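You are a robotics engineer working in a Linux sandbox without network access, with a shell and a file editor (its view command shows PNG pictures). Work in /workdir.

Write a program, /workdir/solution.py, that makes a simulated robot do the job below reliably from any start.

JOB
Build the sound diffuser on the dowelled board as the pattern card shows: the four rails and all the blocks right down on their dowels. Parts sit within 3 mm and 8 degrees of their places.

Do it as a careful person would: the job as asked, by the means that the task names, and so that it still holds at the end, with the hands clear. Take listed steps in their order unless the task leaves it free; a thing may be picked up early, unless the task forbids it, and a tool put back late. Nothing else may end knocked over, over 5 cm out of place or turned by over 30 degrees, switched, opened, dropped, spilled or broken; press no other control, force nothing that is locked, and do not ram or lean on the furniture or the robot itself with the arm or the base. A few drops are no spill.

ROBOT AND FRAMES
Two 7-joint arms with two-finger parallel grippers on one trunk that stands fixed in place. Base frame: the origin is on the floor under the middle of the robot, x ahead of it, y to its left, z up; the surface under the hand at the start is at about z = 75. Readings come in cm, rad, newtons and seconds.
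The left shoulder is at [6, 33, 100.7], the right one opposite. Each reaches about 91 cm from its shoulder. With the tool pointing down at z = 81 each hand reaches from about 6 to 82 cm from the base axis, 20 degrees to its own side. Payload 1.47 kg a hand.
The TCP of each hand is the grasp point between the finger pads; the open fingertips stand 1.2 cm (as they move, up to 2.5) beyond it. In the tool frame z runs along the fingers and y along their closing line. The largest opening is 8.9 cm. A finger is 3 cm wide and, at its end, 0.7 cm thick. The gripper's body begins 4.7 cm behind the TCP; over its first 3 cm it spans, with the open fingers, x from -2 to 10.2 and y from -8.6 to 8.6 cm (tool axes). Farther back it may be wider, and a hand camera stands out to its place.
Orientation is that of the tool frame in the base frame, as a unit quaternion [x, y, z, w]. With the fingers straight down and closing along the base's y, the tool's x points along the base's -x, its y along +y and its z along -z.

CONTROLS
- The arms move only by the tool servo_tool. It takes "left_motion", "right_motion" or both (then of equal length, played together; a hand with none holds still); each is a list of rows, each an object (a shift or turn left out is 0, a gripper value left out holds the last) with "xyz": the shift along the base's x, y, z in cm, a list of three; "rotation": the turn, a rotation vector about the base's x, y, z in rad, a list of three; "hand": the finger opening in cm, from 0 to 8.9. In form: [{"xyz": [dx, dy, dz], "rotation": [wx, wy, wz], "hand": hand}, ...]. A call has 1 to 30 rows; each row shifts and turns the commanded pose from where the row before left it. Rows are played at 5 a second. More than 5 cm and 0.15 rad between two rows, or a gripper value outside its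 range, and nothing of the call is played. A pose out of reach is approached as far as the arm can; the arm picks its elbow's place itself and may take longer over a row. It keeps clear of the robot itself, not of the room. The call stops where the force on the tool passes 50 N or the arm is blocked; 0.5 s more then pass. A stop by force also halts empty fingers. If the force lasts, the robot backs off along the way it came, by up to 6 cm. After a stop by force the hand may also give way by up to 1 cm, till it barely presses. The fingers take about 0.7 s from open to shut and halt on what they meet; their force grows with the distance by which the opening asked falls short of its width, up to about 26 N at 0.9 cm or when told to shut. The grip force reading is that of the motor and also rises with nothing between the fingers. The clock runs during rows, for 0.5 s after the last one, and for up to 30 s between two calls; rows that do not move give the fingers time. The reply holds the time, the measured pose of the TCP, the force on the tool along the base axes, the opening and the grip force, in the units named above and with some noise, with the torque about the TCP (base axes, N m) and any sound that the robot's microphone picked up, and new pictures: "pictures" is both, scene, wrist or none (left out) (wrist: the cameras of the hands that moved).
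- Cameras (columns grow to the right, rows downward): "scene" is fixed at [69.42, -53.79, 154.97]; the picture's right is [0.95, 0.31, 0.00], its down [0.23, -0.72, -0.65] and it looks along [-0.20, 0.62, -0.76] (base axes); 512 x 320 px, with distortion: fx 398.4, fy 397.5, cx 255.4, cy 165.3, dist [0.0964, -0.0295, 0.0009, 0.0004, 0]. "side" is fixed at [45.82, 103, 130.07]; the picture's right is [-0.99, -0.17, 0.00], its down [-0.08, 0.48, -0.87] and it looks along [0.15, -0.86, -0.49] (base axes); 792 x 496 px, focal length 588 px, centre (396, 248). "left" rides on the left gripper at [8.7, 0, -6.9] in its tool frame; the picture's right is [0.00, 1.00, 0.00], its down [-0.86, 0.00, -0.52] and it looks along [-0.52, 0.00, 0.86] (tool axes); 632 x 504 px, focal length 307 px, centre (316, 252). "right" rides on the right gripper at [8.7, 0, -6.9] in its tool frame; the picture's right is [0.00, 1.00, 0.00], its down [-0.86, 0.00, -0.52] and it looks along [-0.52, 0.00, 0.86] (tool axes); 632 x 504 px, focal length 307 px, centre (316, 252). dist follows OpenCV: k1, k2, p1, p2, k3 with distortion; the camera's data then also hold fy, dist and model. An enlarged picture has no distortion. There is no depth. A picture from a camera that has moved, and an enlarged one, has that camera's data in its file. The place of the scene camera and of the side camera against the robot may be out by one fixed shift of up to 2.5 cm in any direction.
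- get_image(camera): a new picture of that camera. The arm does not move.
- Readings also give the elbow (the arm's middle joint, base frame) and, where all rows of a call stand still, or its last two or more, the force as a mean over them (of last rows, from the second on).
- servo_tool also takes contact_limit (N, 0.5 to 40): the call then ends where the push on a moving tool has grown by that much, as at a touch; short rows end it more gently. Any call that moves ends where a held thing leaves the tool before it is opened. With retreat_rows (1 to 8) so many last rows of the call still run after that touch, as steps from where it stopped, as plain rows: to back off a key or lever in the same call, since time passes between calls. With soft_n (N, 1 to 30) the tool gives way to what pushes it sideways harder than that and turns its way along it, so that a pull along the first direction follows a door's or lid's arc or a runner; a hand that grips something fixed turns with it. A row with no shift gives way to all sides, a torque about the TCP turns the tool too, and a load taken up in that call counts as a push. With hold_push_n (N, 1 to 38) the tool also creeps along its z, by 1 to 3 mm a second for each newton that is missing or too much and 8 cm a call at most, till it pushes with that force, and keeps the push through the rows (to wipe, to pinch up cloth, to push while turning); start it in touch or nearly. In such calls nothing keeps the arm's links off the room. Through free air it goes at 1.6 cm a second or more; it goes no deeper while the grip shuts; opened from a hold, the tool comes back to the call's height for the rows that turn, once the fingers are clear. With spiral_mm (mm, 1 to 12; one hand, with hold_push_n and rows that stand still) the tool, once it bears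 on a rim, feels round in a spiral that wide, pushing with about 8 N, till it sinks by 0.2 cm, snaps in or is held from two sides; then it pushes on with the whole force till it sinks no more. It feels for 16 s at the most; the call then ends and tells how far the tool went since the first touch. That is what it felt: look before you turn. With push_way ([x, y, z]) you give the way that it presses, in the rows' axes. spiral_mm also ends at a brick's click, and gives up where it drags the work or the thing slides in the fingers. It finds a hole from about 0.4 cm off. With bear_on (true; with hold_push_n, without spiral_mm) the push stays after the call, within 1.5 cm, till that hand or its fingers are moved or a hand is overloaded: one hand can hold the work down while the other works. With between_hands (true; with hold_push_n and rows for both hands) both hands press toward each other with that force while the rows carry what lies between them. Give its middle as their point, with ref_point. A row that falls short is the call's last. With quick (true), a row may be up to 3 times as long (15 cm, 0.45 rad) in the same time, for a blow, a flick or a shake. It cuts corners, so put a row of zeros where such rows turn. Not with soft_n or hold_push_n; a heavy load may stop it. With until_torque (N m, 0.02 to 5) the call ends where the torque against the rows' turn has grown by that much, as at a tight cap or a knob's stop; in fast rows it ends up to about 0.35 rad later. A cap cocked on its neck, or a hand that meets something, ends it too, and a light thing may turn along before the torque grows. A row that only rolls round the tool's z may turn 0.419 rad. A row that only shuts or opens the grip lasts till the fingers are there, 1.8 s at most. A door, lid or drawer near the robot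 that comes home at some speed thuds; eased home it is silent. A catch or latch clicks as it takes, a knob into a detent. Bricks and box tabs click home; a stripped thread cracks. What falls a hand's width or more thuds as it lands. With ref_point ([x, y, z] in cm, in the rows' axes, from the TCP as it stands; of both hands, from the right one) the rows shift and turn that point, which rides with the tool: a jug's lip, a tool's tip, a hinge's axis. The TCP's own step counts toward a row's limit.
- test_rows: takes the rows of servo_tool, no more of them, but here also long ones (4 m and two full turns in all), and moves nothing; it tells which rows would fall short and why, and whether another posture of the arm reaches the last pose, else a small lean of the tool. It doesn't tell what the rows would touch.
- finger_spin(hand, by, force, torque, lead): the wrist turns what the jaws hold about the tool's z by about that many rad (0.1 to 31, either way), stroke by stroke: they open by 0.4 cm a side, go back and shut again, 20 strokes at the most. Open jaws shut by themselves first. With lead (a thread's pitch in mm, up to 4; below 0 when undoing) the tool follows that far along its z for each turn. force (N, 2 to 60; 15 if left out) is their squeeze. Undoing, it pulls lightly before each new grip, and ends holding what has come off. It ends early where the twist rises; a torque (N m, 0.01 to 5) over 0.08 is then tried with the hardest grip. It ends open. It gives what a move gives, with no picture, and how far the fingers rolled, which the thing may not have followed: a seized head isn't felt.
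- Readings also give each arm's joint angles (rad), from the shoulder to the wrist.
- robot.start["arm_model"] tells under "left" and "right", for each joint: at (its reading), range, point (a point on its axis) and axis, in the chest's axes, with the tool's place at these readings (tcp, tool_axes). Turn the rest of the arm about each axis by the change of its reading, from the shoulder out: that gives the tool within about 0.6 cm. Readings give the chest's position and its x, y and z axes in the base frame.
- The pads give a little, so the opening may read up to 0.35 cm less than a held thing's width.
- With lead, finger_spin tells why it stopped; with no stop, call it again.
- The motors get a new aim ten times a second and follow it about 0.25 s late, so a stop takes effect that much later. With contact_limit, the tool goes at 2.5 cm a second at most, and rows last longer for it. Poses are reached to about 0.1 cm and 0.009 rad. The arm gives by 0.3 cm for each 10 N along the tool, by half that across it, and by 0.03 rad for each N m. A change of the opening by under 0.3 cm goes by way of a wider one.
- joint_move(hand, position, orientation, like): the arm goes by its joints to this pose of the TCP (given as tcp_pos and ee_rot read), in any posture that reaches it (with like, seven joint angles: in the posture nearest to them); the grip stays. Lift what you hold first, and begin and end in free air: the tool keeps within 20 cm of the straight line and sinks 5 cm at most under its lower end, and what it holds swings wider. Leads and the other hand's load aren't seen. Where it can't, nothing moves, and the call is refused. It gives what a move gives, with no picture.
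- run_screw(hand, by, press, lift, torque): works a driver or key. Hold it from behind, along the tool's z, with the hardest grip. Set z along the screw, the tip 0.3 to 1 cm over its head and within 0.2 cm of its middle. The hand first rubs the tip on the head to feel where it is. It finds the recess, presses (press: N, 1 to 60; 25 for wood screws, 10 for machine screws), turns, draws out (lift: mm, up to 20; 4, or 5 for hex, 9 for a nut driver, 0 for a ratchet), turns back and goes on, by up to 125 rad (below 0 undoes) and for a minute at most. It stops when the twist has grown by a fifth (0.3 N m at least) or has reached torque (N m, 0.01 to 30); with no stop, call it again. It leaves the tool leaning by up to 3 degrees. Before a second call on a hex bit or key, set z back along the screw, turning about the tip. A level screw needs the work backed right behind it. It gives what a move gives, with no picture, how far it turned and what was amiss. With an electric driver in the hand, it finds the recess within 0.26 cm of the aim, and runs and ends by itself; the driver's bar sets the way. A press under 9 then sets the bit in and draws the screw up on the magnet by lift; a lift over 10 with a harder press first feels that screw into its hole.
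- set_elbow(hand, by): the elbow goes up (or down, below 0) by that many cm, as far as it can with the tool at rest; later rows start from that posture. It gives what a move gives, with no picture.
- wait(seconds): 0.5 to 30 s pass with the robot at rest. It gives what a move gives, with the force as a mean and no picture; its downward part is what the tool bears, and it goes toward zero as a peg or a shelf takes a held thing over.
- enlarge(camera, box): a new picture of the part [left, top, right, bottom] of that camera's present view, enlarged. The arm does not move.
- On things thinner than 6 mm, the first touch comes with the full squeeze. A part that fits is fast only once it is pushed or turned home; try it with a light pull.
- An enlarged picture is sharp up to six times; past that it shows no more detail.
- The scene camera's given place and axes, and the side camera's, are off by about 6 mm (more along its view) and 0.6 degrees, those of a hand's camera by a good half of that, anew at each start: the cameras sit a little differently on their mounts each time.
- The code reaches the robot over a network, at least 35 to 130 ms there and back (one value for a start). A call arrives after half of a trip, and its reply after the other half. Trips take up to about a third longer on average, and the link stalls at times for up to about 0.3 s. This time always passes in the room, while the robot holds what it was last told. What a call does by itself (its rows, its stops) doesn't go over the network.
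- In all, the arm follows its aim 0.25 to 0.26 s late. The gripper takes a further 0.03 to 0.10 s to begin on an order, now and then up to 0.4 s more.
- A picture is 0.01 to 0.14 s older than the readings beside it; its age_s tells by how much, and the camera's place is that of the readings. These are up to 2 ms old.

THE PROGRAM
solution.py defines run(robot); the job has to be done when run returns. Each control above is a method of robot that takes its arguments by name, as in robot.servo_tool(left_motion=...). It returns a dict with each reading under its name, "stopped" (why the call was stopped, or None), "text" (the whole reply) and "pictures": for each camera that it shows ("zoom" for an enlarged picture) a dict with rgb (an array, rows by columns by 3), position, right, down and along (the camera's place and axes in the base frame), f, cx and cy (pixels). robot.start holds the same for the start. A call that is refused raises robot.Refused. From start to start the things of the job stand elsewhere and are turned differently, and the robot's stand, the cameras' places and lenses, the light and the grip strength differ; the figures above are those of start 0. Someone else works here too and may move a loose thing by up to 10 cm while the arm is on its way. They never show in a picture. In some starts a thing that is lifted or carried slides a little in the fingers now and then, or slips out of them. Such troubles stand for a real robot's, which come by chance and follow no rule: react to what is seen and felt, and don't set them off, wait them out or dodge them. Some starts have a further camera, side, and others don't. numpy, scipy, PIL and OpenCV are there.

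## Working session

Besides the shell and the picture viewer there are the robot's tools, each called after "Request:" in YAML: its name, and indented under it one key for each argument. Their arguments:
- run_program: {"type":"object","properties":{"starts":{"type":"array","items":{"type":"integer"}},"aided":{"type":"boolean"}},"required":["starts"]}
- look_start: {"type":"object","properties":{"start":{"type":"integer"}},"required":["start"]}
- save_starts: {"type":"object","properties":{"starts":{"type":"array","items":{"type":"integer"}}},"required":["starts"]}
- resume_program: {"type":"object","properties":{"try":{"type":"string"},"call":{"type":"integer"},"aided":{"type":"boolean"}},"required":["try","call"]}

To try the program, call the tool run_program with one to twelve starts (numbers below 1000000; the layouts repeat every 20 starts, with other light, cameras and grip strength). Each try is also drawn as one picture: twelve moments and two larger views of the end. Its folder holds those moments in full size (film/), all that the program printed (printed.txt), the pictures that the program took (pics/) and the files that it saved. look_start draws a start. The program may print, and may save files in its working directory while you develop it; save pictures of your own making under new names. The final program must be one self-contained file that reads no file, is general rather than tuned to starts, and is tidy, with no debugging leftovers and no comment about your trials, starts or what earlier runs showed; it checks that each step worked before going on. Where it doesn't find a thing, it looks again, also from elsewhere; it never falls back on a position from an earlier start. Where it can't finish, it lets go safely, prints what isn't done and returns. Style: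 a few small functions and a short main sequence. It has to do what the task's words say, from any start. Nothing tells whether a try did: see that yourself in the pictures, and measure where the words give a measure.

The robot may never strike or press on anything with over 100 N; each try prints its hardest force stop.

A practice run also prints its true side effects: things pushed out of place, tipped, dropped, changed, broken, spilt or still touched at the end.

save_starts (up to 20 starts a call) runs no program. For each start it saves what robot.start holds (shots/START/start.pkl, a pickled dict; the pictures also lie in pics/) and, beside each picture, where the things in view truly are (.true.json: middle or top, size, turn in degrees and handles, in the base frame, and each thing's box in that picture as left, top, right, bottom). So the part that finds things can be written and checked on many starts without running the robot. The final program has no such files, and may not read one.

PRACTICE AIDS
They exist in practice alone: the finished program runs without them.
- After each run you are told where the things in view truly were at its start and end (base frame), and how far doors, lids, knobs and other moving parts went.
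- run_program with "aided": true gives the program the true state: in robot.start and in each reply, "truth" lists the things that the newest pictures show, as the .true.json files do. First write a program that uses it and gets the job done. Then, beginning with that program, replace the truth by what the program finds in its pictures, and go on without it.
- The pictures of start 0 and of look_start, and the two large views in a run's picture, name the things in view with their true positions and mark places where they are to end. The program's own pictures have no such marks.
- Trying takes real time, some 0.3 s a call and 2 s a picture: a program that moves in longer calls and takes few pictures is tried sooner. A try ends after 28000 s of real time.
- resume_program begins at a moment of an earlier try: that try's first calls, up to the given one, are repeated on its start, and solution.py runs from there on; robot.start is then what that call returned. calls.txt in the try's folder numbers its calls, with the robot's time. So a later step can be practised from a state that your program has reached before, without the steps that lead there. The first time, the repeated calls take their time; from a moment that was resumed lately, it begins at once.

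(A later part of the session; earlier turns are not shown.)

View /tmp/t113.png

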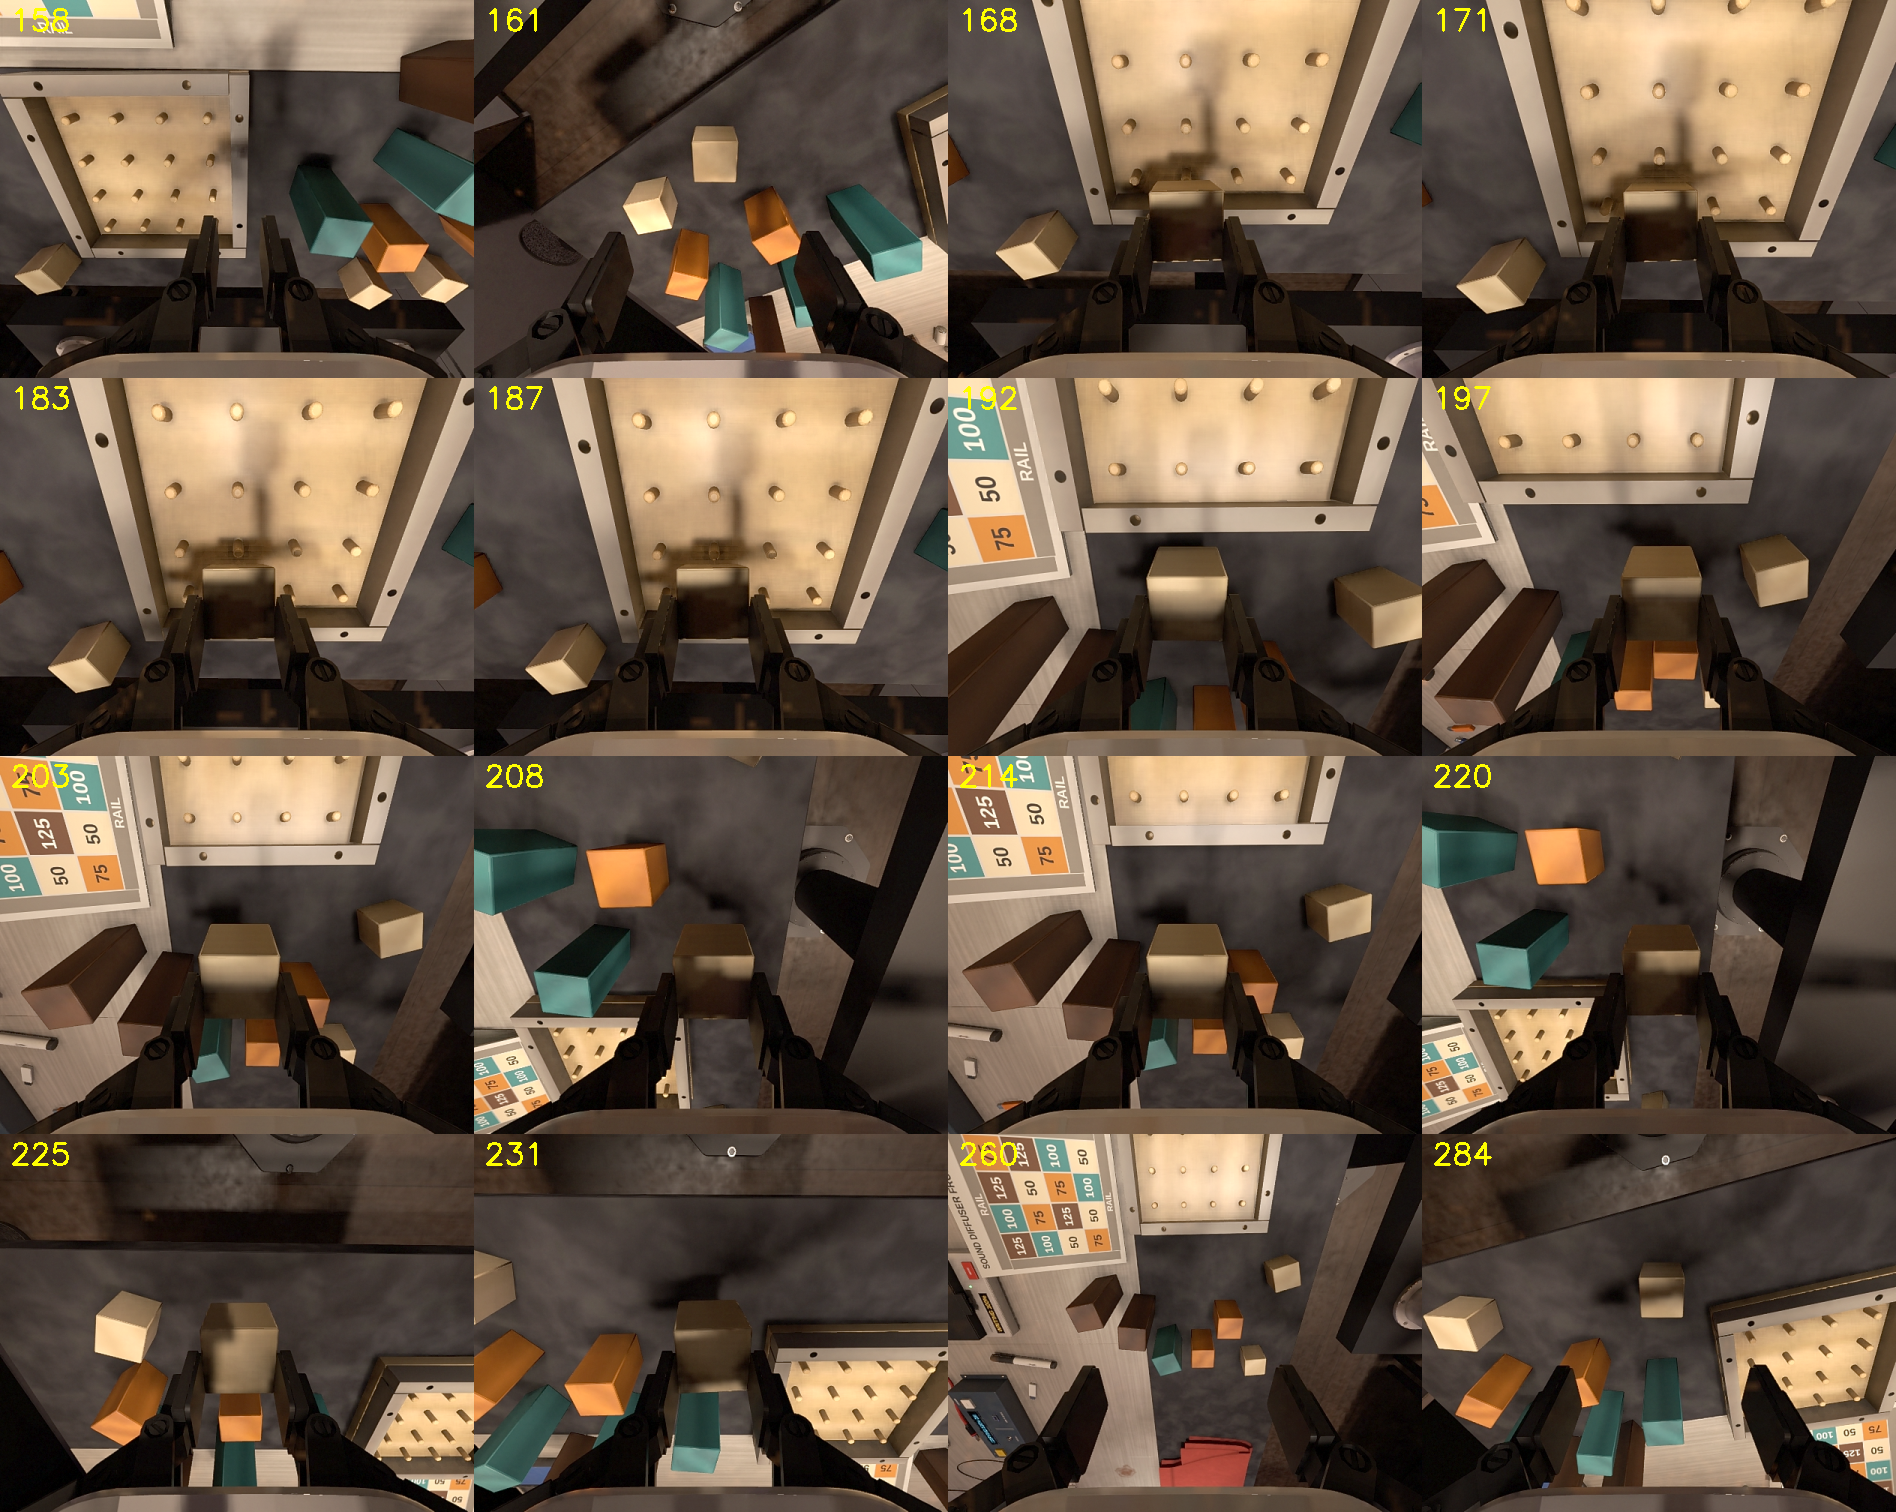

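```bash
cd /workdir && wc -l src/*.py && cat build.py && cat dev/debug.py
```

```text
  295 src/a_model.py
  433 src/b_vision.py
  155 src/c_hand.py
  621 src/d_job.py
 1504 total
import glob,sys
s='\n'.join(open(f).read().rstrip('\n')+'\n' for f in sorted(glob.glob('/workdir/src/*.py')))
if 'final' not in sys.argv: s+=open('/workdir/dev/debug.py').read().replace('DROPP',(sys.argv+['0'])[1]).replace('DROPK',(sys.argv+['','',''])[3]).replace('DROPN',(sys.argv+['0','0'])[2])
compile(s,'solution.py','exec')
open('/workdir/solution.py','w').write(s);print(s.count('\n'),'lines')


# ================================================================ development hooks
import warnings; warnings.simplefilter('ignore')
import pickle as _pk, time as _tm, traceback as _tb, functools as _ft
_LOG=open('log.txt','w'); _T0=_tm.time(); _S={'t':0,'n':0,'truth':None,'job':None}; _V=[]
np.set_printoptions(suppress=True,linewidth=250,precision=2)
def _log(*a): print(f"[{_S['n']} t={_S['t']:.0f} r={_tm.time()-_T0:.0f}]",*a,file=_LOG,flush=True)
def _p(M): return f"{M[:3,3].round(2)} {Rotation.from_matrix(M[:3,:3]).as_euler('ZYX',degrees=True).round(1)}"
def _d(a):
    if isinstance(a,Hand): return a.side
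    if isinstance(a,Part): return f"{a.kind}@{_p(a.pose)}"
    if isinstance(a,Slot): return f"slot {a.kind} {a.pose[:2,3].round(1)}"
    if isinstance(a,np.ndarray) and a.shape==(4,4): return _p(a)
    if isinstance(a,(list,tuple,set)): return '('+', '.join(map(_d,a))+')' if len(a)<5 else f'[{len(a)}]'
    if isinstance(a,np.ndarray) and a.ndim==2: return ''
    if isinstance(a,float): return f'{a:.2f}'
    if isinstance(a,(View,Job,Box)): return type(a).__name__
    return str(a)
def _trace(cls,name,after=None):
    f=getattr(cls,name)
    def g(self,*a,**k):
        _log('>',name,*map(_d,a),k or '')
        r=f(self,*a,**k)
        if after: _log('<',name,after(self,r,*a))
        return r
    setattr(cls,name,g)
class _Robot:
    def __init__(s,r): s.r=r; s.start=r.start; s.Refused=r.Refused
    def __getattr__(s,name):
        f=getattr(s.r,name)
        def g(**k):
            r=f(**k); _S['n']+=1; _S['t']=r.get('time',_S['t'])
            if r.get('truth'): _S['truth']=r['truth']
            if r.get('stopped'): _log('   STOP',r['stopped'].replace('the force on the tool changed by as much as was asked; the commanded pose now lies on the row\'s line, as far along as the tool got','touch'))
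            for key in r:
                if 'sound' in key: _log('   NOTE',key,r[key])
            return r
        return g
_move=Hand.move
def _mv(self,target,*a,**k):
    try: return _move(self,target,*a,**k)
    finally:
        e=self.pose@inverse(target)
        _log('  move',self.side[0],_p(target),'err',(self.pose[:3,3]-target[:3,3]).round(2),np.degrees(rotation_of(e).as_rotvec()).round(2),'F',self.force,'o',self.opening,'q',self.joints[4:].round(),round(self.wrist_for(target)),'st',round(self.stretch(target)),k.get('contact_limit',''),'el',round(self.elbow[2]))
Hand.move=_mv
_look=Hand.look
def _lk(self):
    v=_look(self); j=_S['job']; v.n=_S['n']
    _V.append(dict(n=v.n,side=self.side,pose=self.pose,opening=self.opening,mount=self.mount,given=v.given,truth=_S['truth'],
        board=j.board and (j.board.pose,[(s.kind,s.filled) for s in j.board.slots]),card=j.card and j.card.pose,loose=[(p.kind,p.pose) for p in j.loose],load=self.load and (self.load.kind,self.grip)))
    _log('  look',self.side); return v
Hand.look=_lk
_fit=fit
def fit(body,views,*a,**k):
    p=body.pose; q=_fit(body,views,*a,**k)
    if len(views)==1 and (q<.5 or 'spans' in k): _log('   fit',body.kind,f'{q:.2f}',_p(body.pose),'moved',_p(inverse(p)@body.pose))
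    return q
_fl=fit_load
def fit_load(part,hp,view,others):
    g=inverse(hp)@part.pose; q=_fl(part,hp,view,others); L=inverse(hp)@part.pose
    _log('   load',f'{q:.2f}','in hand',L[:3,3].round(2),'slid',(L-g)[:3,3].round(2),np.degrees(rotation_of(L@inverse(g)).as_rotvec()).round(1)); return q
_rf=refine
def refine(body,views,others,moves,spans):
    q=_rf(body,views,others,moves,spans)
    if len(moves)==3 and spans[0]==0.05: _log('   seated',body.kind,f'{q:.2f} dz {body.centre[2]-body.half[2]-76.8:.2f}')
    return q
_cd=Job.candidates
def _cand(self,kind,views,spot):
    C=list(_cd(self,kind,views,spot))
    if spot is not None: _log('   cands',kind,[f'{q:.2f}{p.centre.round(1)}{p.pose[2,:3].round(2)}' for q,p in sorted(C,key=lambda c:-c[0])[:3]])
    return C
Job.candidates=_cand
_lt=lightness_of_top
def lightness_of_top(part,views,others):
    r=_lt(part,views,others)
    if r<.88 and r!=NO_HOLE: _log('   HOLE',f'{r:.2f}',len(views),_d(part))
    return r
_pf=Job.place_for
def _plf(self,hand):
    r=_pf(self,hand); _log('   place',_d(r),'hand',_p(r.pose@hand.grip)); return r
Job.place_for=_plf
_cf=Hand.can_follow
def _cfo(self,a,b,c):
    r=_cf(self,a,b,c)
    if not r: _log('  move cannot',_p(c))
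    return r
Hand.can_follow=_cfo
_trace(Hand,'untangle',lambda s,r:s.joints.round())
_DROP=float('DROPP'); _R=np.random.default_rng()
_play=Hand.play
def _pl(self,rows,**o):
    if self.load and self.load.kind in ('DROPK' or SIZES) and len(rows)>3 and not o and _S.get('drops',0)<DROPN and _R.random()<_DROP:
        _S['drops']=_S.get('drops',0)+1
        k=_R.integers(len(rows)*2//3 if rows[0]['xyz'][2]>1 else 1,len(rows)); w=_R.normal(0,1,3)*(1,1,0); w*=_R.uniform(0,.1)/np.linalg.norm(w)
        _log('INJECT',self.load.kind,k,len(rows))
        _play(self,rows[:k]+[{'xyz':[0,0,0],'rotation':w.tolist()}]*3+[{'hand':7.},{'xyz':[0,0,0]},{'xyz':[0,0,0]}])
        _play(self,[{'hand':0.,'rotation':(-w).tolist()}]+[{'rotation':(-w).tolist()}]*2+[{'xyz':[0,0,0]}]*3)
        self.aim=self.pose.copy(); self.check_load()
    return _play(self,rows,**o)
Hand.play=_pl
_trace(Job,'lower',lambda s,r,pose,e,a:f'{r} high {s.builder.pose[2,3]-pose[2,3]:.2f} entry {e} off {(s.builder.pose@inverse(s.builder.grip)@[0,0,-s.builder.load.half[2],1]-pose@inverse(s.builder.grip)@[0,0,-s.builder.load.half[2],1])[:2]} turn {np.degrees(rotation_of(s.builder.pose@inverse(pose)).as_rotvec()).round(1)} aside {a[:2]}')
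for _n in 'pick drag set_down move_aside seat recover look_around find_board'.split(): _trace(Job,_n)
_trace(Job,'calibrate',lambda s,r,h,*a:_p(h.mount)+' board '+_p(s.board.pose))
_trace(Job,'take_stock',lambda s,r,*a:' '.join(f'{p.kind}{p.centre.round(1)}{p.pose[2,:3].round(2)}' for p in s.loose if not p.stands())+str([s.missing(k) for k in SIZES]))
_trace(Job,'find_pattern',lambda s,r:''.join(x.kind[0] for x in s.board.slots))
_init=Job.__init__
def _in(self,robot): _S['job']=self; _init(self,robot)
Job.__init__=_in
_ti=Trouble.__init__
def _tr(self,*a): _log('!!! TROUBLE',*a); _ti(self,*a)
Trouble.__init__=_tr
_run=run
def run(robot):
    try: _run(_Robot(robot))
    except Exception: _log(_tb.format_exc()); print(_tb.format_exc()[-600:])
    finally:
        _log('end'); _pk.dump(_V,open('views.pkl','wb')); _LOG.close()
```

```bash
cd /workdir && sed -n 1,420p solution.py
```

```text
"""Builds the sound diffuser: four rails, then the blocks from the shortest to the tallest.

All parts are found and followed with the hand cameras, by fitting their edges. Lengths are in cm,
angles in degrees, and a pose is a 4 x 4 matrix in the base frame. A hand's pose has its z pointing
up along the fingers, its y along their closing line and its x away from its camera.
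"""
import collections
import contextlib
import copy
import itertools

import cv2
import numpy as np
from scipy.optimize import linear_sum_assignment
from scipy.spatial import Delaunay
from scipy.spatial.transform import Rotation

TABLE = 75.0
BOARD_SIZE = (20.58, 20.58, 1.8)
DOWEL_HEIGHT = 1.7
PITCH = 4.31
RAIL_LINE, RAIL_SHIFT, RAIL_HOLE = 9.5, 0.8, 6.02
WIDTH = 4.12
SIZES = {"rail": (18.8, 1.6, 2.6), "cream": (WIDTH, WIDTH, 5.0), "orange": (WIDTH, WIDTH, 7.5),
         "teal": (WIDTH, WIDTH, 10.0), "brown": (WIDTH, WIDTH, 12.5)}
COLOURS = ("cream", "orange", "teal", "brown")
SHADES = {"rail": (1.5, 0.19, 0.2), "cream": (1.57, 0.19, 0.33), "orange": (1.43, 0.55, 0.74),
          "teal": (1.41, -0.28, 0.14), "brown": (1.31, 0.4, 0.31)}
FINGER = ((3.3, 0.75, 0.0), (3.3, 1.25, 1.1), (4.0, 2.7, 4.2), (4.0, 3.9, 5.3), (4.0, 5.1, 6.5))


class Trouble(Exception):
    """A step did not work; `spot` is where to look, and `weight` how much it counts toward giving up."""

    def __init__(self, what, spot=None, weight=1):
        super().__init__(what)
        self.spot, self.weight = spot, weight


class OutOfReach(Trouble):
    """The arm fell short of a pose."""


# ---------------------------------------------------------------- shapes

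def frame(position=(0, 0, 0), yaw=0.0, pitch=0.0):
    pose = np.eye(4)
    if yaw or pitch:
        pose[:3, :3] = Rotation.from_euler("ZY", [yaw, pitch], degrees=True).as_matrix()
    pose[:3, 3] = position
    return pose


def twist(step):
    """The pose reached by a shift and a rotation vector (rad), given as six numbers."""
    pose = frame(step[:3])
    pose[:3, :3] = Rotation.from_rotvec(step[3:]).as_matrix()
    return pose


def raised(pose, by):
    return frame((0, 0, by)) @ pose


def inverse(pose):
    return np.linalg.inv(pose)


def apply(pose, points):
    return np.asarray(points) @ pose[:3, :3].T + pose[:3, 3]


def unit(vectors):
    return vectors / np.maximum(np.linalg.norm(vectors, axis=-1, keepdims=True), 1e-9)


def heading(pose):
    return np.degrees(np.arctan2(-pose[0, 1], pose[1, 1]))


def rotation_of(pose):
    return Rotation.from_matrix(pose[:3, :3])


def wrap(angle, period=360):
    return (angle + period / 2) % period - period / 2


def ring(centre, radius, angles):
    """Points and tangents of a level circle."""
    out = np.c_[np.cos(angles), np.sin(angles), 0 * angles]
    return centre + radius * out, np.cross([0, 0, 1], out)


QUARTER_TURNS = [twist(np.r_[0, 0, 0, turn]).round() for turn in Rotation.create_group("O").as_rotvec()]
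FACES_UP = [np.eye(4), frame(pitch=90), frame(yaw=90, pitch=90)]
CORNERS = np.array(list(itertools.product((-1, 1), repeat=3)))


class Box:
    """A box with slightly rounded edges; its pose is that of its middle."""

    def __init__(self, pose, size, rounding=0.0):
        self.pose, self.half, self.rounding = pose, np.array(size) / 2, rounding

    @property
    def centre(self):
        return self.pose[:3, 3]

    def boxes(self):
        return [self]

    def solids(self):
        return self.boxes()

    def extents(self, axes):
        """The box's lengths along the axes of a frame that is given in its own."""
        return 2 * self.half @ abs(axes[:3, :3])

    def tops(self):
        return [(np.eye(4), self.half)]

    def distance(self, points):
        return np.linalg.norm(np.maximum(abs(apply(inverse(self.pose), points)) - self.half, 0), axis=-1)

    def corners(self):
        return apply(self.pose, self.half * CORNERS)

    def grid(self, spacing=3.0):
        """Points all through the box, no farther apart than the spacing."""
        steps = (np.linspace(-half, half, int(2 * half / spacing) + 2) for half in self.half)
        return apply(self.pose, list(itertools.product(*steps)))

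    def crossing(self, starts, ends):
        """The shares of their length at which lines enter and leave the box."""
        local = inverse(self.pose)
        start = apply(local, starts)
        ray = apply(local, ends) - start + 1e-9
        near, far = (-self.half - start) / ray, (self.half - start) / ray
        return np.minimum(near, far).max(1), np.maximum(near, far).min(1)

    def hides(self, eye, points):
        enter, leave = self.crossing(eye, points)
        return (enter < leave) & (leave > 0) & (leave < 1)

    def contour(self, view):
        """Points and tangents along the edges that face the camera."""
        eye = apply(inverse(self.pose), view.eye)
        reach = np.linalg.norm(eye)
        points, tangents = [], []
        for a, sb, sc in itertools.product(range(3), (-1, 1), (-1, 1)):
            along, nb, nc = np.roll(np.eye(3), -a, 0) * [[1], [sb], [sc]]
            corner = (nb + nc) * self.half
            facing = np.array([(eye - corner) @ nb, (eye - corner) @ nc])
            widths = facing * 2 * abs(np.array([nc, nb]) @ self.half) * view.f / reach ** 2
            if facing.max() <= 0 or ((widths > 0) & (widths < 2.5)).any():
                continue
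            out = unit(nb + nc) if facing.min() > 0 else unit(abs(facing[1]) * nb + abs(facing[0]) * nc)
            count = int(np.clip(2 * self.half[a] * view.f / reach / 7, 3, 24))
            steps = np.linspace(-1, 1, count) * (self.half[a] - 0.35)
            points.append(corner + self.rounding * (out - nb - nc) + np.outer(steps, along))
            tangents.append(np.tile(along, (count, 1)))
        return self.in_base(points, tangents)

    def in_base(self, points, tangents):
        empty = [np.zeros((0, 3))]
        return apply(self.pose, np.vstack(empty + points)), np.vstack(empty + tangents) @ self.pose[:3, :3].T


class Part(Box):
    """A rail or a block; its z points away from the face that goes onto the board."""

    def __init__(self, kind, pose):
        super().__init__(pose, SIZES[kind], 0.06 if kind == "rail" else 0.1)
        self.kind, self.was_set_down = kind, False

    def width(self, grip):
        return 2 * self.half[abs(grip[:3, 1]).argmax()]

    def turns_from_upright(self):
        up = self.pose[2, :3]
        axis = abs(up).argmax()
        return 0 if axis == 2 and up[2] > 0 else 1 if axis == 0 or (axis == 1 and self.kind != "rail") else 2

    def stands(self):
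        return self.pose[2, 2] > 0.999 and self.centre[2] - self.half[2] < TABLE + 0.1

    def reversed(self):
        return Part(self.kind, self.pose @ frame(pitch=180))

    def uppermost(self):
        """A turn that brings the part's z to the face that is uppermost now."""
        return max(QUARTER_TURNS, key=lambda turn: (self.pose @ turn)[2, 2])

    def flattened(self, turn=None):
        """The part lying flat on the table at this place, with the z side of `turn` uppermost."""
        turn = self.uppermost() if turn is None else turn
        position = (*self.centre[:2], TABLE + self.extents(turn)[2] / 2)
        return Part(self.kind, frame(position, heading(self.pose @ turn)) @ turn.T)

    def contour(self, view):
        points, tangents = super().contour(view)
        if self.kind == "rail" and apply(inverse(self.pose), view.eye)[2] > self.half[2]:
            holes = [ring([x, 0, self.half[2]], 0.33, np.arange(20) * np.pi / 10) for x in (-RAIL_HOLE, RAIL_HOLE)]
            more = self.in_base(*map(list, zip(*holes)))
            points, tangents = np.vstack([points, more[0]]), np.vstack([tangents, more[1]])
        return points, tangents


class Slot:
    """The place of one part, in the board's frame."""

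    def __init__(self, kind, x, y, yaw=0):
        self.kind, self.filled = kind, False
        self.pose = frame((x, y, (BOARD_SIZE[2] + SIZES[kind][2]) / 2), yaw)

    def dowels(self):
        spots = ((-RAIL_HOLE, 0.3), (RAIL_HOLE, 0.3)) if self.kind == "rail" else ((0, 0.4),)
        return [(apply(self.pose, [x, 0, -SIZES[self.kind][2] / 2]), radius) for x, radius in spots]


class Board(Box):
    """The board with its dowels and with the parts that sit on it."""

    def __init__(self, pose):
        super().__init__(pose, BOARD_SIZE, 0.06)
        self.kind = "board"
        sides = [frame(yaw=yaw) @ frame((RAIL_LINE, RAIL_SHIFT, 0), 90) for yaw in (0, 90, 180, 270)]
        self.rails = [Slot("rail", *side[:2, 3], heading(side)) for side in sides]
        self.lay_out([["cream"] * 4] * 4)

    def lay_out(self, pattern):
        self.slots = self.rails + [Slot(pattern[i][j], (i - 1.5) * PITCH, (j - 1.5) * PITCH)
                                   for i in range(4) for j in range(4)]

    def part_in(self, slot):
        return Part(slot.kind, self.pose @ slot.pose)

    def boxes(self):
        return [self] + [self.part_in(slot) for slot in self.slots if slot.filled]

    def dowels(self):
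        return [dowel for slot in self.slots if not slot.filled for dowel in slot.dowels()]

    def solids(self):
        return self.boxes() + [Box(self.pose @ frame(foot), (2 * radius, 2 * radius, 3))
                               for foot, radius in self.dowels()]

    def tops(self):
        return super().tops() + [(slot.pose, np.array(SIZES[slot.kind]) / 2) for slot in self.slots if slot.filled]

    def contour(self, view):
        eye = apply(inverse(self.pose), view.eye)
        points, tangents = [], []
        for foot, radius in self.dowels():
            ray = eye - foot
            if np.hypot(*ray[:2]) > 0.25 * ray[2]:
                bearing = np.arctan2(ray[1], ray[0])
                arc, arc_tangents = ring(foot, radius, bearing + np.array([-0.7, 0, 0.7]))
                flanks = ring(foot, radius, bearing + np.array([-1, 1]) * np.pi / 2)[0]
                points += [arc, flanks + [0, 0, 0.4], flanks + [0, 0, 0.9]]
                tangents += [arc_tangents, np.tile([0, 0, 1.0], (4, 1))]
        pieces = [super().contour(view), self.in_base(points, tangents)]
        pieces += [part.contour(view) for part in self.boxes()[1:]]
        return np.vstack([piece[0] for piece in pieces]), np.vstack([piece[1] for piece in pieces])


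def gaps(these, those):
    """How far each of these boxes is at least from each of those; below 0 where they overlap."""
    pairs = np.broadcast_arrays(np.array([box.pose.T for box in these])[:, None], [box.pose.T for box in those])
    (axes, others), apart = (poses[..., :3, :3] for poses in pairs), (pairs[0] - pairs[1])[..., 3, :3, None]
    crossed = np.cross(axes[..., None, :], others[..., None, :, :]).reshape(len(these), len(those), 9, 3)
    lines = unit(np.concatenate([axes, others, crossed + 1e-6], 2))
    spans = (abs(lines @ axes.swapaxes(2, 3)) @ np.array([box.half for box in these])[:, None, :, None] +
             abs(lines @ others.swapaxes(2, 3)) @ np.array([box.half for box in those])[:, :, None])
    return (abs(lines @ apart) - spans).max((2, 3))


def clearance(box, things):
    return gaps([box], [other for thing in things for other in thing.boxes()]).min()


def fingertip(opening):
    """How far the fingertips stand beyond the TCP."""
    return np.sqrt(5.5 ** 2 - (opening / 2 - 0.9) ** 2) - 3.0


def gripper_boxes(pose, opening):
    """The gripper as boxes: five for each finger, then its body, the camera, the wrist and the forearm."""
    tip, side = fingertip(opening), opening / 2
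    shapes = [((0, sign * (side + thickness / 2), start + 2 - tip), (width, thickness, 4.0))
              for sign, (width, thickness, start) in itertools.product((-1, 1), FINGER)]
    shapes += [((0, 0, 9.5), (4.6, 10.6, 9.8)), ((-8.7, 0, 9.3), (3.2, 2.8, 6.0)),
               ((1.2, 0, 10.5), (10.0, 10.6, 6.0)), ((0, 0, 24), (18, 18, 16))]
    return [Box(pose @ frame(middle), size) for middle, size in shapes]


# ---------------------------------------------------------------- seeing

ON_TABLE = np.eye(6)[[0, 1, 5]]
CELL = 0.2
CLEAR_HOLE, NO_HOLE = 0.58, 0.88
RANDOM = np.random.default_rng(0)


class View:
    """A hand camera's picture. `camera.mount` is the measured error of that camera's given pose."""

    def __init__(self, picture, camera, hand_pose, opening):
        self.camera, self.in_front = camera, gripper_boxes(hand_pose, opening)[:-3]
        self.given = frame(picture["position"])
        axes = np.array([picture["right"], picture["down"], picture["along"]]).T
        self.given[:3, :3] = Rotation.from_matrix(axes).as_matrix()
        self.f, self.middle = picture["f"], np.array([picture["cx"], picture["cy"]]) - 0.5
        self.image = cv2.GaussianBlur(np.asarray(picture["rgb"], np.float32), (0, 0), 0.7)

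    @property
    def pose(self):
        return self.given @ self.camera.mount

    @property
    def eye(self):
        return self.pose[:3, 3]

    def project(self, points):
        local = apply(inverse(self.pose), points)
        return self.f * local[..., :2] / np.maximum(local[..., 2:], 1e-3) + self.middle

    def sees(self, points, others=()):
        seen = (abs(self.project(points) - self.middle) < self.middle - 4).all(1)
        eye = self.eye
        for box in [*self.in_front, *others]:
            seen[seen] = ~box.hides(eye, points[seen])
        return seen

    def sample(self, pixels):
        pixels = np.asarray(pixels, np.float32)
        return cv2.remap(self.image, pixels[..., 0], pixels[..., 1], cv2.INTER_LINEAR,
                         borderMode=cv2.BORDER_REPLICATE)


class Edges:
    """The picture's contrast across the visible edges of a body, up to `reach` pixels to each side."""

    def __init__(self, view, body, others, reach):
        points, tangents = body.contour(view)
        seen = view.sees(points, [box for other in {body, *others} for box in other.boxes()])
        points, tangents = points[seen], tangents[seen]
        self.count, self.offsets = len(points), np.arange(-reach, reach + 0.25, 0.5)
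        if not self.count:
            return
        pixels = view.project(points)
        along = unit(view.project(points + 0.01 * tangents) - pixels)
        across = along @ [[0, 1], [-1, 0]]
        line = pixels[:, None] + np.arange(-reach - 1, reach + 1.25, 0.5)[:, None] * across[:, None]
        colours = sum(view.sample(line + k * along[:, None]) for k in (-1.5, 0, 1.5)) / 3
        self.slope = np.linalg.norm(colours[:, 4:] - colours[:, :-4], axis=2)
        self.contrast = self.slope / (np.linalg.norm(colours[:, 2:-2], axis=2) + 35)
        local = apply(inverse(view.pose), points)
        gradient = np.c_[across, -(across * local[:, :2]).sum(1) / local[:, 2]] * view.f / local[:, 2:]
        self.by_mount = -np.c_[gradient, np.cross(local, gradient)]
        local, gradient = apply(inverse(body.pose), points), gradient @ view.pose[:3, :3].T @ body.pose[:3, :3]
        self.by_body = np.c_[gradient, np.cross(local, gradient)]

    def peaks(self):
        """Per point: the offset of the clearest edge near by, and how clear it is (0 to 1)."""
        left, middle, right = self.slope[:, :-2], self.slope[:, 1:-1], self.slope[:, 2:]
        offsets = self.offsets[1:-1] + 0.25 * (left - right) / np.minimum(left - 2 * middle + right, -1e-6)
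        contrast = self.contrast[:, 1:-1] * ((middle >= left) & (middle >= right))
        best = (contrast / (1 + (self.offsets[1:-1] / self.offsets[-1] * 2) ** 2)).argmax(1)
        rows = np.arange(self.count)
        clear = np.clip((contrast[rows, best] - 0.025) / 0.1, 0, 1)
        return np.where(clear > 0, offsets[rows, best], 0), clear


def edges_in(views, body, others, reach):
    return [edges for edges in (Edges(view, body, others, reach) for view in views) if edges.count]


def sweep(body, views, others, moves, spans):
    """Moves the body to where its edges match best, by up to `spans` along each of its `moves`."""
    found = edges_in(views, body, others, 40)
    if not found:
        return
    rates = np.vstack([edges.by_body for edges in found]) @ moves.T
    contrast = np.vstack([edges.contrast for edges in found])
    contrast = np.sqrt(np.minimum(contrast, 0.4))
    contrast = cv2.GaussianBlur(contrast, (9, 1), 1.5) - cv2.GaussianBlur(contrast, (41, 1), 8)
    counts = np.clip(np.percentile(abs(rates), 85, axis=0) * spans / 1.5, 1, 12).astype(int)
    grid = np.array(list(itertools.product(*(np.linspace(-s, s, 2 * n + 1) for s, n in zip(spans, counts)))))
    keep = np.arange(0, len(rates), len(rates) // 400 + 1)
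    columns = np.clip(np.rint(rates[keep] @ grid.T * 2 + 80), 0, 160).astype(int)
    score = contrast[keep[:, None], columns].mean(0) - 0.01 * np.linalg.norm(grid / spans, axis=1)
    body.pose = body.pose @ twist(grid[score.argmax()] @ moves)


def solve(rates, offsets, clear, stiffness):
    """A robust least-squares step."""
    step = np.zeros(rates.shape[1])
    for tolerance in (3, 1.5, 0.8, 0.5, 0.5):
        weights = clear / (1 + ((offsets - rates @ step) / tolerance) ** 2)
        step = np.linalg.solve(rates.T * weights @ rates + np.diag(stiffness), rates.T @ (weights * offsets))
    return step


def match(body, views, others):
    """How much of the body's outline the pictures show (0 to 1), and at how many points they could."""
    peaks = [edges.peaks() for edges in edges_in(views, body, others, 3)]
    if not peaks:
        return 0.0, 0
    offsets, clear = np.hstack(peaks)
    return float(np.mean(clear * (abs(offsets) < 1.3))), len(clear)


def refine(body, views, others, moves, spans):
    """Draws the body's edges onto the nearest ones in the pictures and tells how well it then matches."""
    for reach in (4, 3, 2):
        found = edges_in(views, body, others, reach)
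        if found:
            rates = np.vstack([edges.by_body for edges in found]) @ moves.T
```

```bash
cd /workdir && sed -n 730,1130p solution.py
```

```text
# ---------------------------------------------------------------- moving

OPEN = 8.9
SHOULDER, HAND_LENGTH, WRIST_OFFSET, WRIST_RANGE = (6, 33, 100.7), 24.7, 7.6, 152
ARM_LENGTH, ARM_FOLDED, LOWEST_ELBOW = 63.0, 27.0, 96.0
HULL = np.vstack([box.corners() for opening in (1.6, 5.3) for box in gripper_boxes(np.eye(4), opening)])


def rows_between(start, target, turn, step):
    """Servo rows from one pose to another; the heading changes by `turn`, and the lean evenly along with it."""
    shift = target[:3, 3] - start[:3, 3]
    first, last = (rotation_of(frame(yaw=-heading(pose)) @ pose).as_rotvec() for pose in (start, target))
    angle = np.hypot(np.radians(turn), np.linalg.norm(last - first))
    count = int(max(np.linalg.norm(shift) / step, angle / max(0.14, step / 30))) + 1
    way = [rotation_of(frame(yaw=heading(start) + share * turn)) * Rotation.from_rotvec(first + share * (last - first))
           for share in np.linspace(0, 1, count + 1)]
    return [{"xyz": (shift / count).tolist(), "rotation": (after * before.inv()).as_rotvec().tolist()}
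            for before, after in zip(way, way[1:])]


def headroom(pose, points=HULL):
    """How far the gripper stays above the table at that pose."""
    return (points @ pose[2, :3]).min() + pose[2, 3] - TABLE


class Hand:
    """One arm with its gripper and camera. `load` is the part it holds and `grip` its own pose in that part."""

    def __init__(self, robot, side):
        self.robot, self.side, self.sign = robot, side, 1 if side == "left" else -1
        self.shoulder = np.array(SHOULDER) * (1, self.sign, 1)
        self.mount, self.load, self.grip, self.parked = np.eye(4), None, None, False
        self.read(robot.start)
        self.aim, self.usual = self.pose, self.joints

    def read(self, reply):
        self.pose = frame(reply[f"{self.side}_tcp_pos"])
        self.pose[:3, :3] = Rotation.from_quat(reply[f"{self.side}_ee_rot"]).as_matrix() * (-1, 1, -1)
        self.opening = reply[f"{self.side}_opening"]
        self.force = np.array(reply[f"{self.side}_force"])
        self.joints, self.elbow = np.degrees(reply[f"{self.side}_joint angles"]), reply[f"{self.side}_elbow"]
        if self.load:
            self.load.pose = self.pose @ inverse(self.grip)

    def look(self):
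        picture = self.robot.get_image(camera=self.side)["pictures"][self.side]
        return View(picture, self, self.pose, self.opening)

    def bearing(self, pose):
        x, y = pose[:2, 3] - self.shoulder[:2]
        return np.degrees(np.arctan2(y, x))

    def wrist_for(self, pose):
        """About where the last joint stands at that pose."""
        return wrap(self.sign * (heading(pose) - self.bearing(pose)) - 180)

    def stretch(self, pose):
        x, y, z = apply(inverse(pose), self.shoulder)
        return np.hypot(np.hypot(x, y) - WRIST_OFFSET, z - HAND_LENGTH)

    def reaches(self, pose):
        """Whether the arm gets there with the wrist in front, and without folding up behind a level hand."""
        in_front, least = apply(pose, (0, 0, HAND_LENGTH))[0] > 20, ARM_FOLDED if pose[2, 2] < 0.4 else 0
        return in_front and least <= self.stretch(pose) <= ARM_LENGTH and abs(self.wrist_for(pose)) < WRIST_RANGE

    def check_elbow(self, target):
        """Makes sure that the elbow stays clear of the table while the hand comes down to the target."""
        if self.elbow[2] - (self.pose - target)[2, 3] / 2 < LOWEST_ELBOW:
            raise OutOfReach("the elbow would come too low")

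    def play(self, rows, **options):
        """Plays the rows and tells whether they were cut short."""
        for first in range(0, len(rows), 30):
            reply = self.robot.servo_tool(**{f"{self.side}_motion": rows[first:first + 30]}, **options)
            self.read(reply)
            if reply["stopped"]:
                return True
        return False

    def check_load(self):
        if self.load and self.opening < self.load.width(self.grip) - 0.6:
            lost, self.load = self.load, None
            self.set_fingers(lost.width(self.grip) + 0.8)
            raise Trouble(f"the {lost.kind} part slipped out of the fingers", lost.centre)

    def is_at(self, pose):
        error = inverse(pose) @ self.pose
        return np.linalg.norm(error[:3, 3]) < 0.8 and rotation_of(error).magnitude() < 0.05

    def turn_to(self, target):
        """The change of heading that leads to the target the way round that the wrist allows."""
        rough = self.sign * (self.wrist_for(target) - self.joints[6]) + self.bearing(target) - self.bearing(self.aim)
        return rough + wrap(heading(target) - heading(self.aim) - rough)

    def can_follow(self, lifted, over, target):
        """Whether the arm can rise to the first pose, swing to the second and come down to the third."""
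        rows = rows_between(self.aim, lifted, 0, 20) + rows_between(lifted, over, self.turn_to(over), 10)
        rows += rows_between(over, target, 0, 20)
        return "fall short" not in self.robot.test_rows(**{f"{self.side}_motion": rows[:30]})["text"]

    def move(self, target, turn=None, opening=None, step=None, **options):
        """Goes straight to the target and tells whether it touched something on the way."""
        turn = wrap(heading(target) - heading(self.aim)) if turn is None else turn
        rows = rows_between(self.aim, target, turn, step or (2.0 if self.load else 4.0))
        if opening is not None:
            rows[0]["hand"] = float(opening)
        stopped = self.play(rows + [{"xyz": [0, 0, 0]}], **options)
        level = stopped and len(rows) * np.linalg.norm(rows[0]["rotation"]) < 0.01
        arrived = not stopped and self.is_at(target)
        self.aim = (target if arrived or level else self.pose).copy()
        self.aim[:3, 3] = (self.pose + target)[:3, 3] / 2 if arrived else self.pose[:3, 3]
        self.check_load()
        return stopped

    def go(self, target, **options):
        """Goes to the target through free air."""
        if self.move(target, **options):
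            raise Trouble("the hand met something on its way", self.pose[:3, 3])
        if not self.is_at(target):
            raise OutOfReach("the arm did not get where it should")

    def tangled(self):
        return self.joints[5] < 15 or abs(self.joints[4]) > 75

    def untangle(self):
        """Brings the wrist back to its usual posture, in front of the shoulder."""
        try:
            self.read(self.robot.joint_move(hand=self.side, like=np.radians([*self.usual[:6], 0]).tolist(),
                                            position=[42, 30 * self.sign, 108], orientation=[1, 0, 0, 0]))
        except self.robot.Refused as refusal:
            raise OutOfReach("the arm does not get back to its usual posture") from refusal
        self.aim = self.pose

    def press(self):
        """Pushes down lightly and gives way to the sides, so that a hole slides onto its dowel."""
        self.play([{"xyz": [0, 0, 0]}] * 16, hold_push_n=6, soft_n=1, push_way=[0, 0, -1])
        self.aim = raised(self.pose, -0.06 * np.clip(self.force[2], 0, 8))
        self.check_load()

    def stroke(self, way):
        """Moves along while pressing down lightly."""
        self.play([{"xyz": [0, 0, 0]}] * 5 + [{"xyz": (way / 25).tolist()}] * 25, hold_push_n=4)
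        self.aim = self.pose

    def set_fingers(self, opening):
        self.play([{"hand": float(min(opening, OPEN))}, {"xyz": [0, 0, 0]}])

    def take(self, part):
        """Notes the part as held, centred and squared by the pads."""
        local = inverse(self.pose) @ part.pose
        side = local[:3, abs(local[1, :3]).argmax()]
        square = twist(np.r_[0, 0, 0, np.cross(side * np.sign(side[1]), (0, 1, 0))])
        local[:3, :3], local[1, 3] = square[:3, :3] @ local[:3, :3], 0
        self.load, self.grip = part, inverse(local)


# ---------------------------------------------------------------- planning

PAD = frame((0, 0, 1.2))
SLIDE = 2.0


def attempt(step, *arguments):
    """Takes the step and tells whether it worked."""
    try:
        step(*arguments)
    except Trouble as trouble:
        print(trouble)
        return False
    return True


def symmetries(kind):
    """The turns about its z after which a part looks the same."""
    return [frame(yaw=yaw) for yaw in range(0, 360, 180 if kind == "rail" else 90)]


def passing(part, grip):
    """The opening at which the fingers pass the part."""
    return part.width(grip) + (0.8 if part.kind == "rail" else 1.2)


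def seating_grips(kind):
    """Hand poses in a part's frame from which it can be seated, the better ones first."""
    depths, shifts = ((0.7, -0.1), (0, -2, 2, -4)) if kind == "rail" else ((2.2, 0.9), (0,))
    return [frame((shift, 0, SIZES[kind][2] / 2 - depth)) @ PAD for depth, shift in itertools.product(depths, shifts)]


def rests(part, grip):
    """The ways to put a part in that grip on the table, the nearest to upright first."""
    ways = [part.flattened(turn) for turn in QUARTER_TURNS if turn[:3, 1] @ grip[:3, 1] > 0.9]
    ways = [way for way in ways if (way.pose @ grip)[2, 2] > -0.1]
    return sorted(ways, key=lambda way: (headroom(way.pose @ grip) < 0.05, way.turns_from_upright(),
                                         -(way.pose @ grip)[2, 2]))


def awkwardness(pose):
    """Grows as the hand leans and as its body comes near the table."""
    return 4 * (1 - pose[2, 2]) + 0.7 * max(3 - headroom(pose, HULL[HULL[:, 2] > 4]), 0)


def moving_grips(part):
    """Hand poses in the part's frame for moving it; first those that turn it upright with ease."""
    found = []
    for turn in QUARTER_TURNS:
        length, width, height = part.extents(turn)
        if width > 7.6 or (part.pose @ turn)[2, 2] < 0.55:
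            continue
        shifts = np.linspace(-1, 1, 5 if length > 6 else 3) * max(length / 2 - 1.5, 0.7)
        depths = (7.0, 4.5, 2.0, 1.3, 0.7, 0.0)[0 if height > 15 else 2:]
        for lean, depth, shift in itertools.product(range(-45, 91, 15), depths, shifts):
            grip = turn @ frame((shift, 0, height / 2 - depth), 0, lean) @ PAD
            pose = part.pose @ grip
            if pose[2, 2] > -0.1 and headroom(pose) > 0.25 and clearance(part, gripper_boxes(pose, width)[-4:]) > 0.5:
                rest = rests(part, grip)[0]
                effort = max(awkwardness(pose), awkwardness(rest.pose @ grip)) + max(2 - depth, 0) ** 2 / 2
                found.append((rest.turns_from_upright(), effort + 0.1 * (abs(shift) - depth), grip))
    return [grip for *_, grip in sorted(found, key=lambda one: one[:2])]


def righting_grips(part):
    """Those of the moving grips that bring the part nearer to upright."""
    turns = part.turns_from_upright()
    return [grip for grip in moving_grips(part) if rests(part, grip)[0].turns_from_upright() < turns]


def touched(boxes, things, margin):
    owners, solids = zip(*((thing, box) for thing in things for box in thing.solids()))
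    return {thing for thing, gap in zip(owners, gaps(boxes, solids).min(0)) if gap < margin}


def in_the_way(part, grip, things, margin):
    """The things that the gripper would touch while it comes to hold the part in that grip."""
    pose, opening = part.pose @ grip, passing(part, grip)
    boxes = gripper_boxes(pose, opening) + gripper_boxes(pose, part.width(grip))[:6:5]
    if pose[2, 2] < 0.99:
        boxes += gripper_boxes(pose @ frame((0, 0, 4.5)), opening)
    return touched(boxes, things, margin)


class Table:
    """What is known of the table, and how the hands go about above it and look at it."""

    def __init__(self, robot):
        self.builder, self.helper = Hand(robot, "left"), Hand(robot, "right")
        self.board, self.card, self.room, self.loose = None, None, None, []

    @property
    def hands(self):
        return self.builder, self.helper

    def things(self, but=None):
        return [thing for thing in (self.board, self.card, *self.loose) if thing and thing is not but]

    def open_slots(self, kind):
        return [slot for slot in self.board.slots if slot.kind == kind and not slot.filled]

    def missing(self, kind):
        known = self.loose + [hand.load for hand in self.hands if hand.load]
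        return len(self.open_slots(kind)) - sum(part.kind == kind for part in known)

    def above(self, pose, load=None, grip=None, way=None):
        """The pose raised till the gripper, and the load in that grip even if it slides, can level out over things.

        These are all things, or where a way is given, those that stand along it.
        """
        tops = np.vstack([[0, 0, 0]] + [box.grid() if way is not None else box.corners()
                                        for thing in self.things(but=load) for box in thing.solids()])
        points = np.vstack([HULL, Part(load.kind, raised(inverse(grip), -SLIDE)).grid()]) if load else HULL
        heights = points @ unit(np.linspace((0, 0, 1), pose[2, :3], 5)).T
        if way is None:
            under = max(tops[:, 2].max(), TABLE + SIZES["brown"][2])
        else:
            aside = np.linalg.norm(tops[:, None, :2] - way, axis=2).min(1)
            radii = np.sqrt(np.maximum(np.square(points).sum(1)[:, None] - heights ** 2, 0))
            under = np.where(aside < radii[..., None] + 2.5, tops[:, 2], TABLE + 2).max(2)
        return raised(pose, max((under + 2 - heights).max() - pose[2, 3], 0))

    # ---- going places

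    def route(self, hand, target):
        """The poses over the hand and over the target between which it passes everything. Loads are carried low."""
        way = np.linspace(hand.aim[:2, 3], target[:2, 3], 30) if hand.load else None
        return [self.above(pose, hand.load, hand.grip, way) for pose in (hand.aim, target)]

    def fly(self, hand, target):
        """Takes the hand over everything to a pose above the target."""
        lifted, over = self.route(hand, target)
        hand.parked = False
        if lifted[2, 3] > hand.aim[2, 3] + 0.3:
            hand.go(lifted)
        hand.go(over, turn=hand.turn_to(over), opening=None if hand.load else OPEN)

    def straighten(self, hand):
        if hand.tangled() and not hand.load:
            hand.move(raised(self.above(hand.aim), 6))
            hand.untangle()

    def park(self, hand):
        if not hand.parked:
            self.straighten(hand)
            self.fly(hand, frame((28, 50 * hand.sign, 108), 90 * hand.sign))
            hand.parked = True

    def make_ready(self, hand):
        """Gets the other hand out of the way, and this one into its usual posture."""
        self.park(self.helper if hand is self.builder else self.builder)
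        self.straighten(hand)

    def view_from(self, hand, x, y, z, yaw, pitch=0):
        """A picture from that pose of the hand, or from as near to it as the arm gets."""
        pose = frame((x, y, z), yaw, pitch)
        pose[0, 3] += max(24 - apply(pose, (0, 0, HAND_LENGTH))[0], 0)
        while hand.stretch(pose) > ARM_LENGTH:
            pose[:2, 3] += unit(hand.shoulder[:2] - pose[:2, 3])
        while abs(hand.wrist_for(pose)) >= WRIST_RANGE:
            pose = pose @ frame(yaw=-5 * hand.sign * np.sign(hand.wrist_for(pose)))
        self.make_ready(hand)
        with contextlib.suppress(OutOfReach):
            self.fly(hand, pose)
        view = hand.look()
        if hand.load:
            view.in_front.append(Part(hand.load.kind, hand.load.pose))
        return view

    # ---- finding things

    def find_board(self):
        board = copy.copy(self.board) or Board(frame((48, 19, TABLE + BOARD_SIZE[2] / 2)))
        yaw, (x, y) = heading(board.pose), board.centre[:2]
        for dx, dy in (0, 0), (8, -12), (-8, 12), (8, 12), (-8, -12), (0, -30):
            view = self.view_from(self.builder, x + dx - 6, y + dy, 106, 180, 16)
            area = (x + dx - 20, x + dx + 20, y + dy - 25, y + dy + 25)
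            for board.pose in search(board, [view], area, np.arange(yaw - 45, yaw + 45, 3), 3):
                if fit(board, [view], self.loose) > 0.55:
                    self.board = board
                    return view
        raise Trouble("the board was not found")

    def find_pattern(self):
        x, y = self.board.centre[:2]
        for dx, dy, *rest in (11, 6, 103, 180, 31), (9, 10, 106, 90), (1, 0, 106, 10), (14, -6, 105, 180, 31):
            reading = read_card(self.view_from(self.builder, x + dx, y + dy, *rest), self.board)
            if reading:
                self.board.lay_out(reading[0])
                self.card = reading[1]
                return
        raise Trouble("the card could not be read")

    def calibrate(self, hand, views, moves):
        if fit_mount(hand, self.board, views, self.loose, moves) < 0.55:
            raise Trouble("the pictures of the board do not agree")

    def scan(self, hand, shift=0):
        """Pictures of the table on the hand's own side of the board."""
        x, y = self.board.centre[:2]
        return [self.view_from(hand, x + dx + shift, y + hand.sign * (dy + shift), 108, hand.sign * yaw)
                for dx, dy, yaw in ((-6, 42, 270), (6, 24, 270), (6, 32, 90), (-6, 18, 90))]

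    def survey(self):
        """Finds the board, the pattern and the parts, and measures how the cameras sit on the hands."""
        self.card, self.loose = None, []
        views = [self.find_board()]
        self.builder, self.helper = sorted(self.hands, key=lambda hand: hand.stretch(self.board.pose))
        x, y = self.board.centre[:2]
        views += [self.view_from(self.builder, x + dx, y + dy, z, yaw)
                  for dx, dy, z, yaw in ((0, -2, 101, 90), (0, 5, 96, 180), (5, 1, 103, 270))]
        self.calibrate(self.builder, [view for view in views if view.camera is self.builder], ON_TABLE)
        self.find_pattern()
        views += self.scan(self.builder)
        far_side = self.scan(self.helper)
        self.calibrate(self.helper, far_side, ON_TABLE[:0])
        self.take_stock(views + far_side)
        self.room = Delaunay([corner[:2] for thing in (self.board, *self.loose) for corner in thing.corners()])

    def still_there(self, thing, views):
        """Refits a thing that the pictures show well; False where they show its place without it."""
        others, twin = self.things(but=thing), copy.copy(thing)
        if match(twin, views, others)[1] < 30:
            return True
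        quality = fit(twin, views, others)
        if quality > 0.55:
            thing.pose = twin.pose
        return quality > (0.6 if len(views) > 1 else 0.3)

    def check_loose(self, views):
        """Forgets the loose parts that are not where they were, and gives them."""
        gone = [part for part in self.loose if not self.still_there(part, views)]
        self.loose = [part for part in self.loose if part not in gone]
        return gone

    def check_table(self, view):
        """Makes sure that the picture shows the board and the loose parts where they were."""
        quality, points = match(self.board, [view], self.loose)
        if quality < 0.12 and points > 100:
            self.find_board()
            raise Trouble("the board is not where it was", self.board.centre)
        for gone in self.check_loose([view]):
            raise Trouble(f"the {gone.kind} part is not where it was", gone.centre)
```

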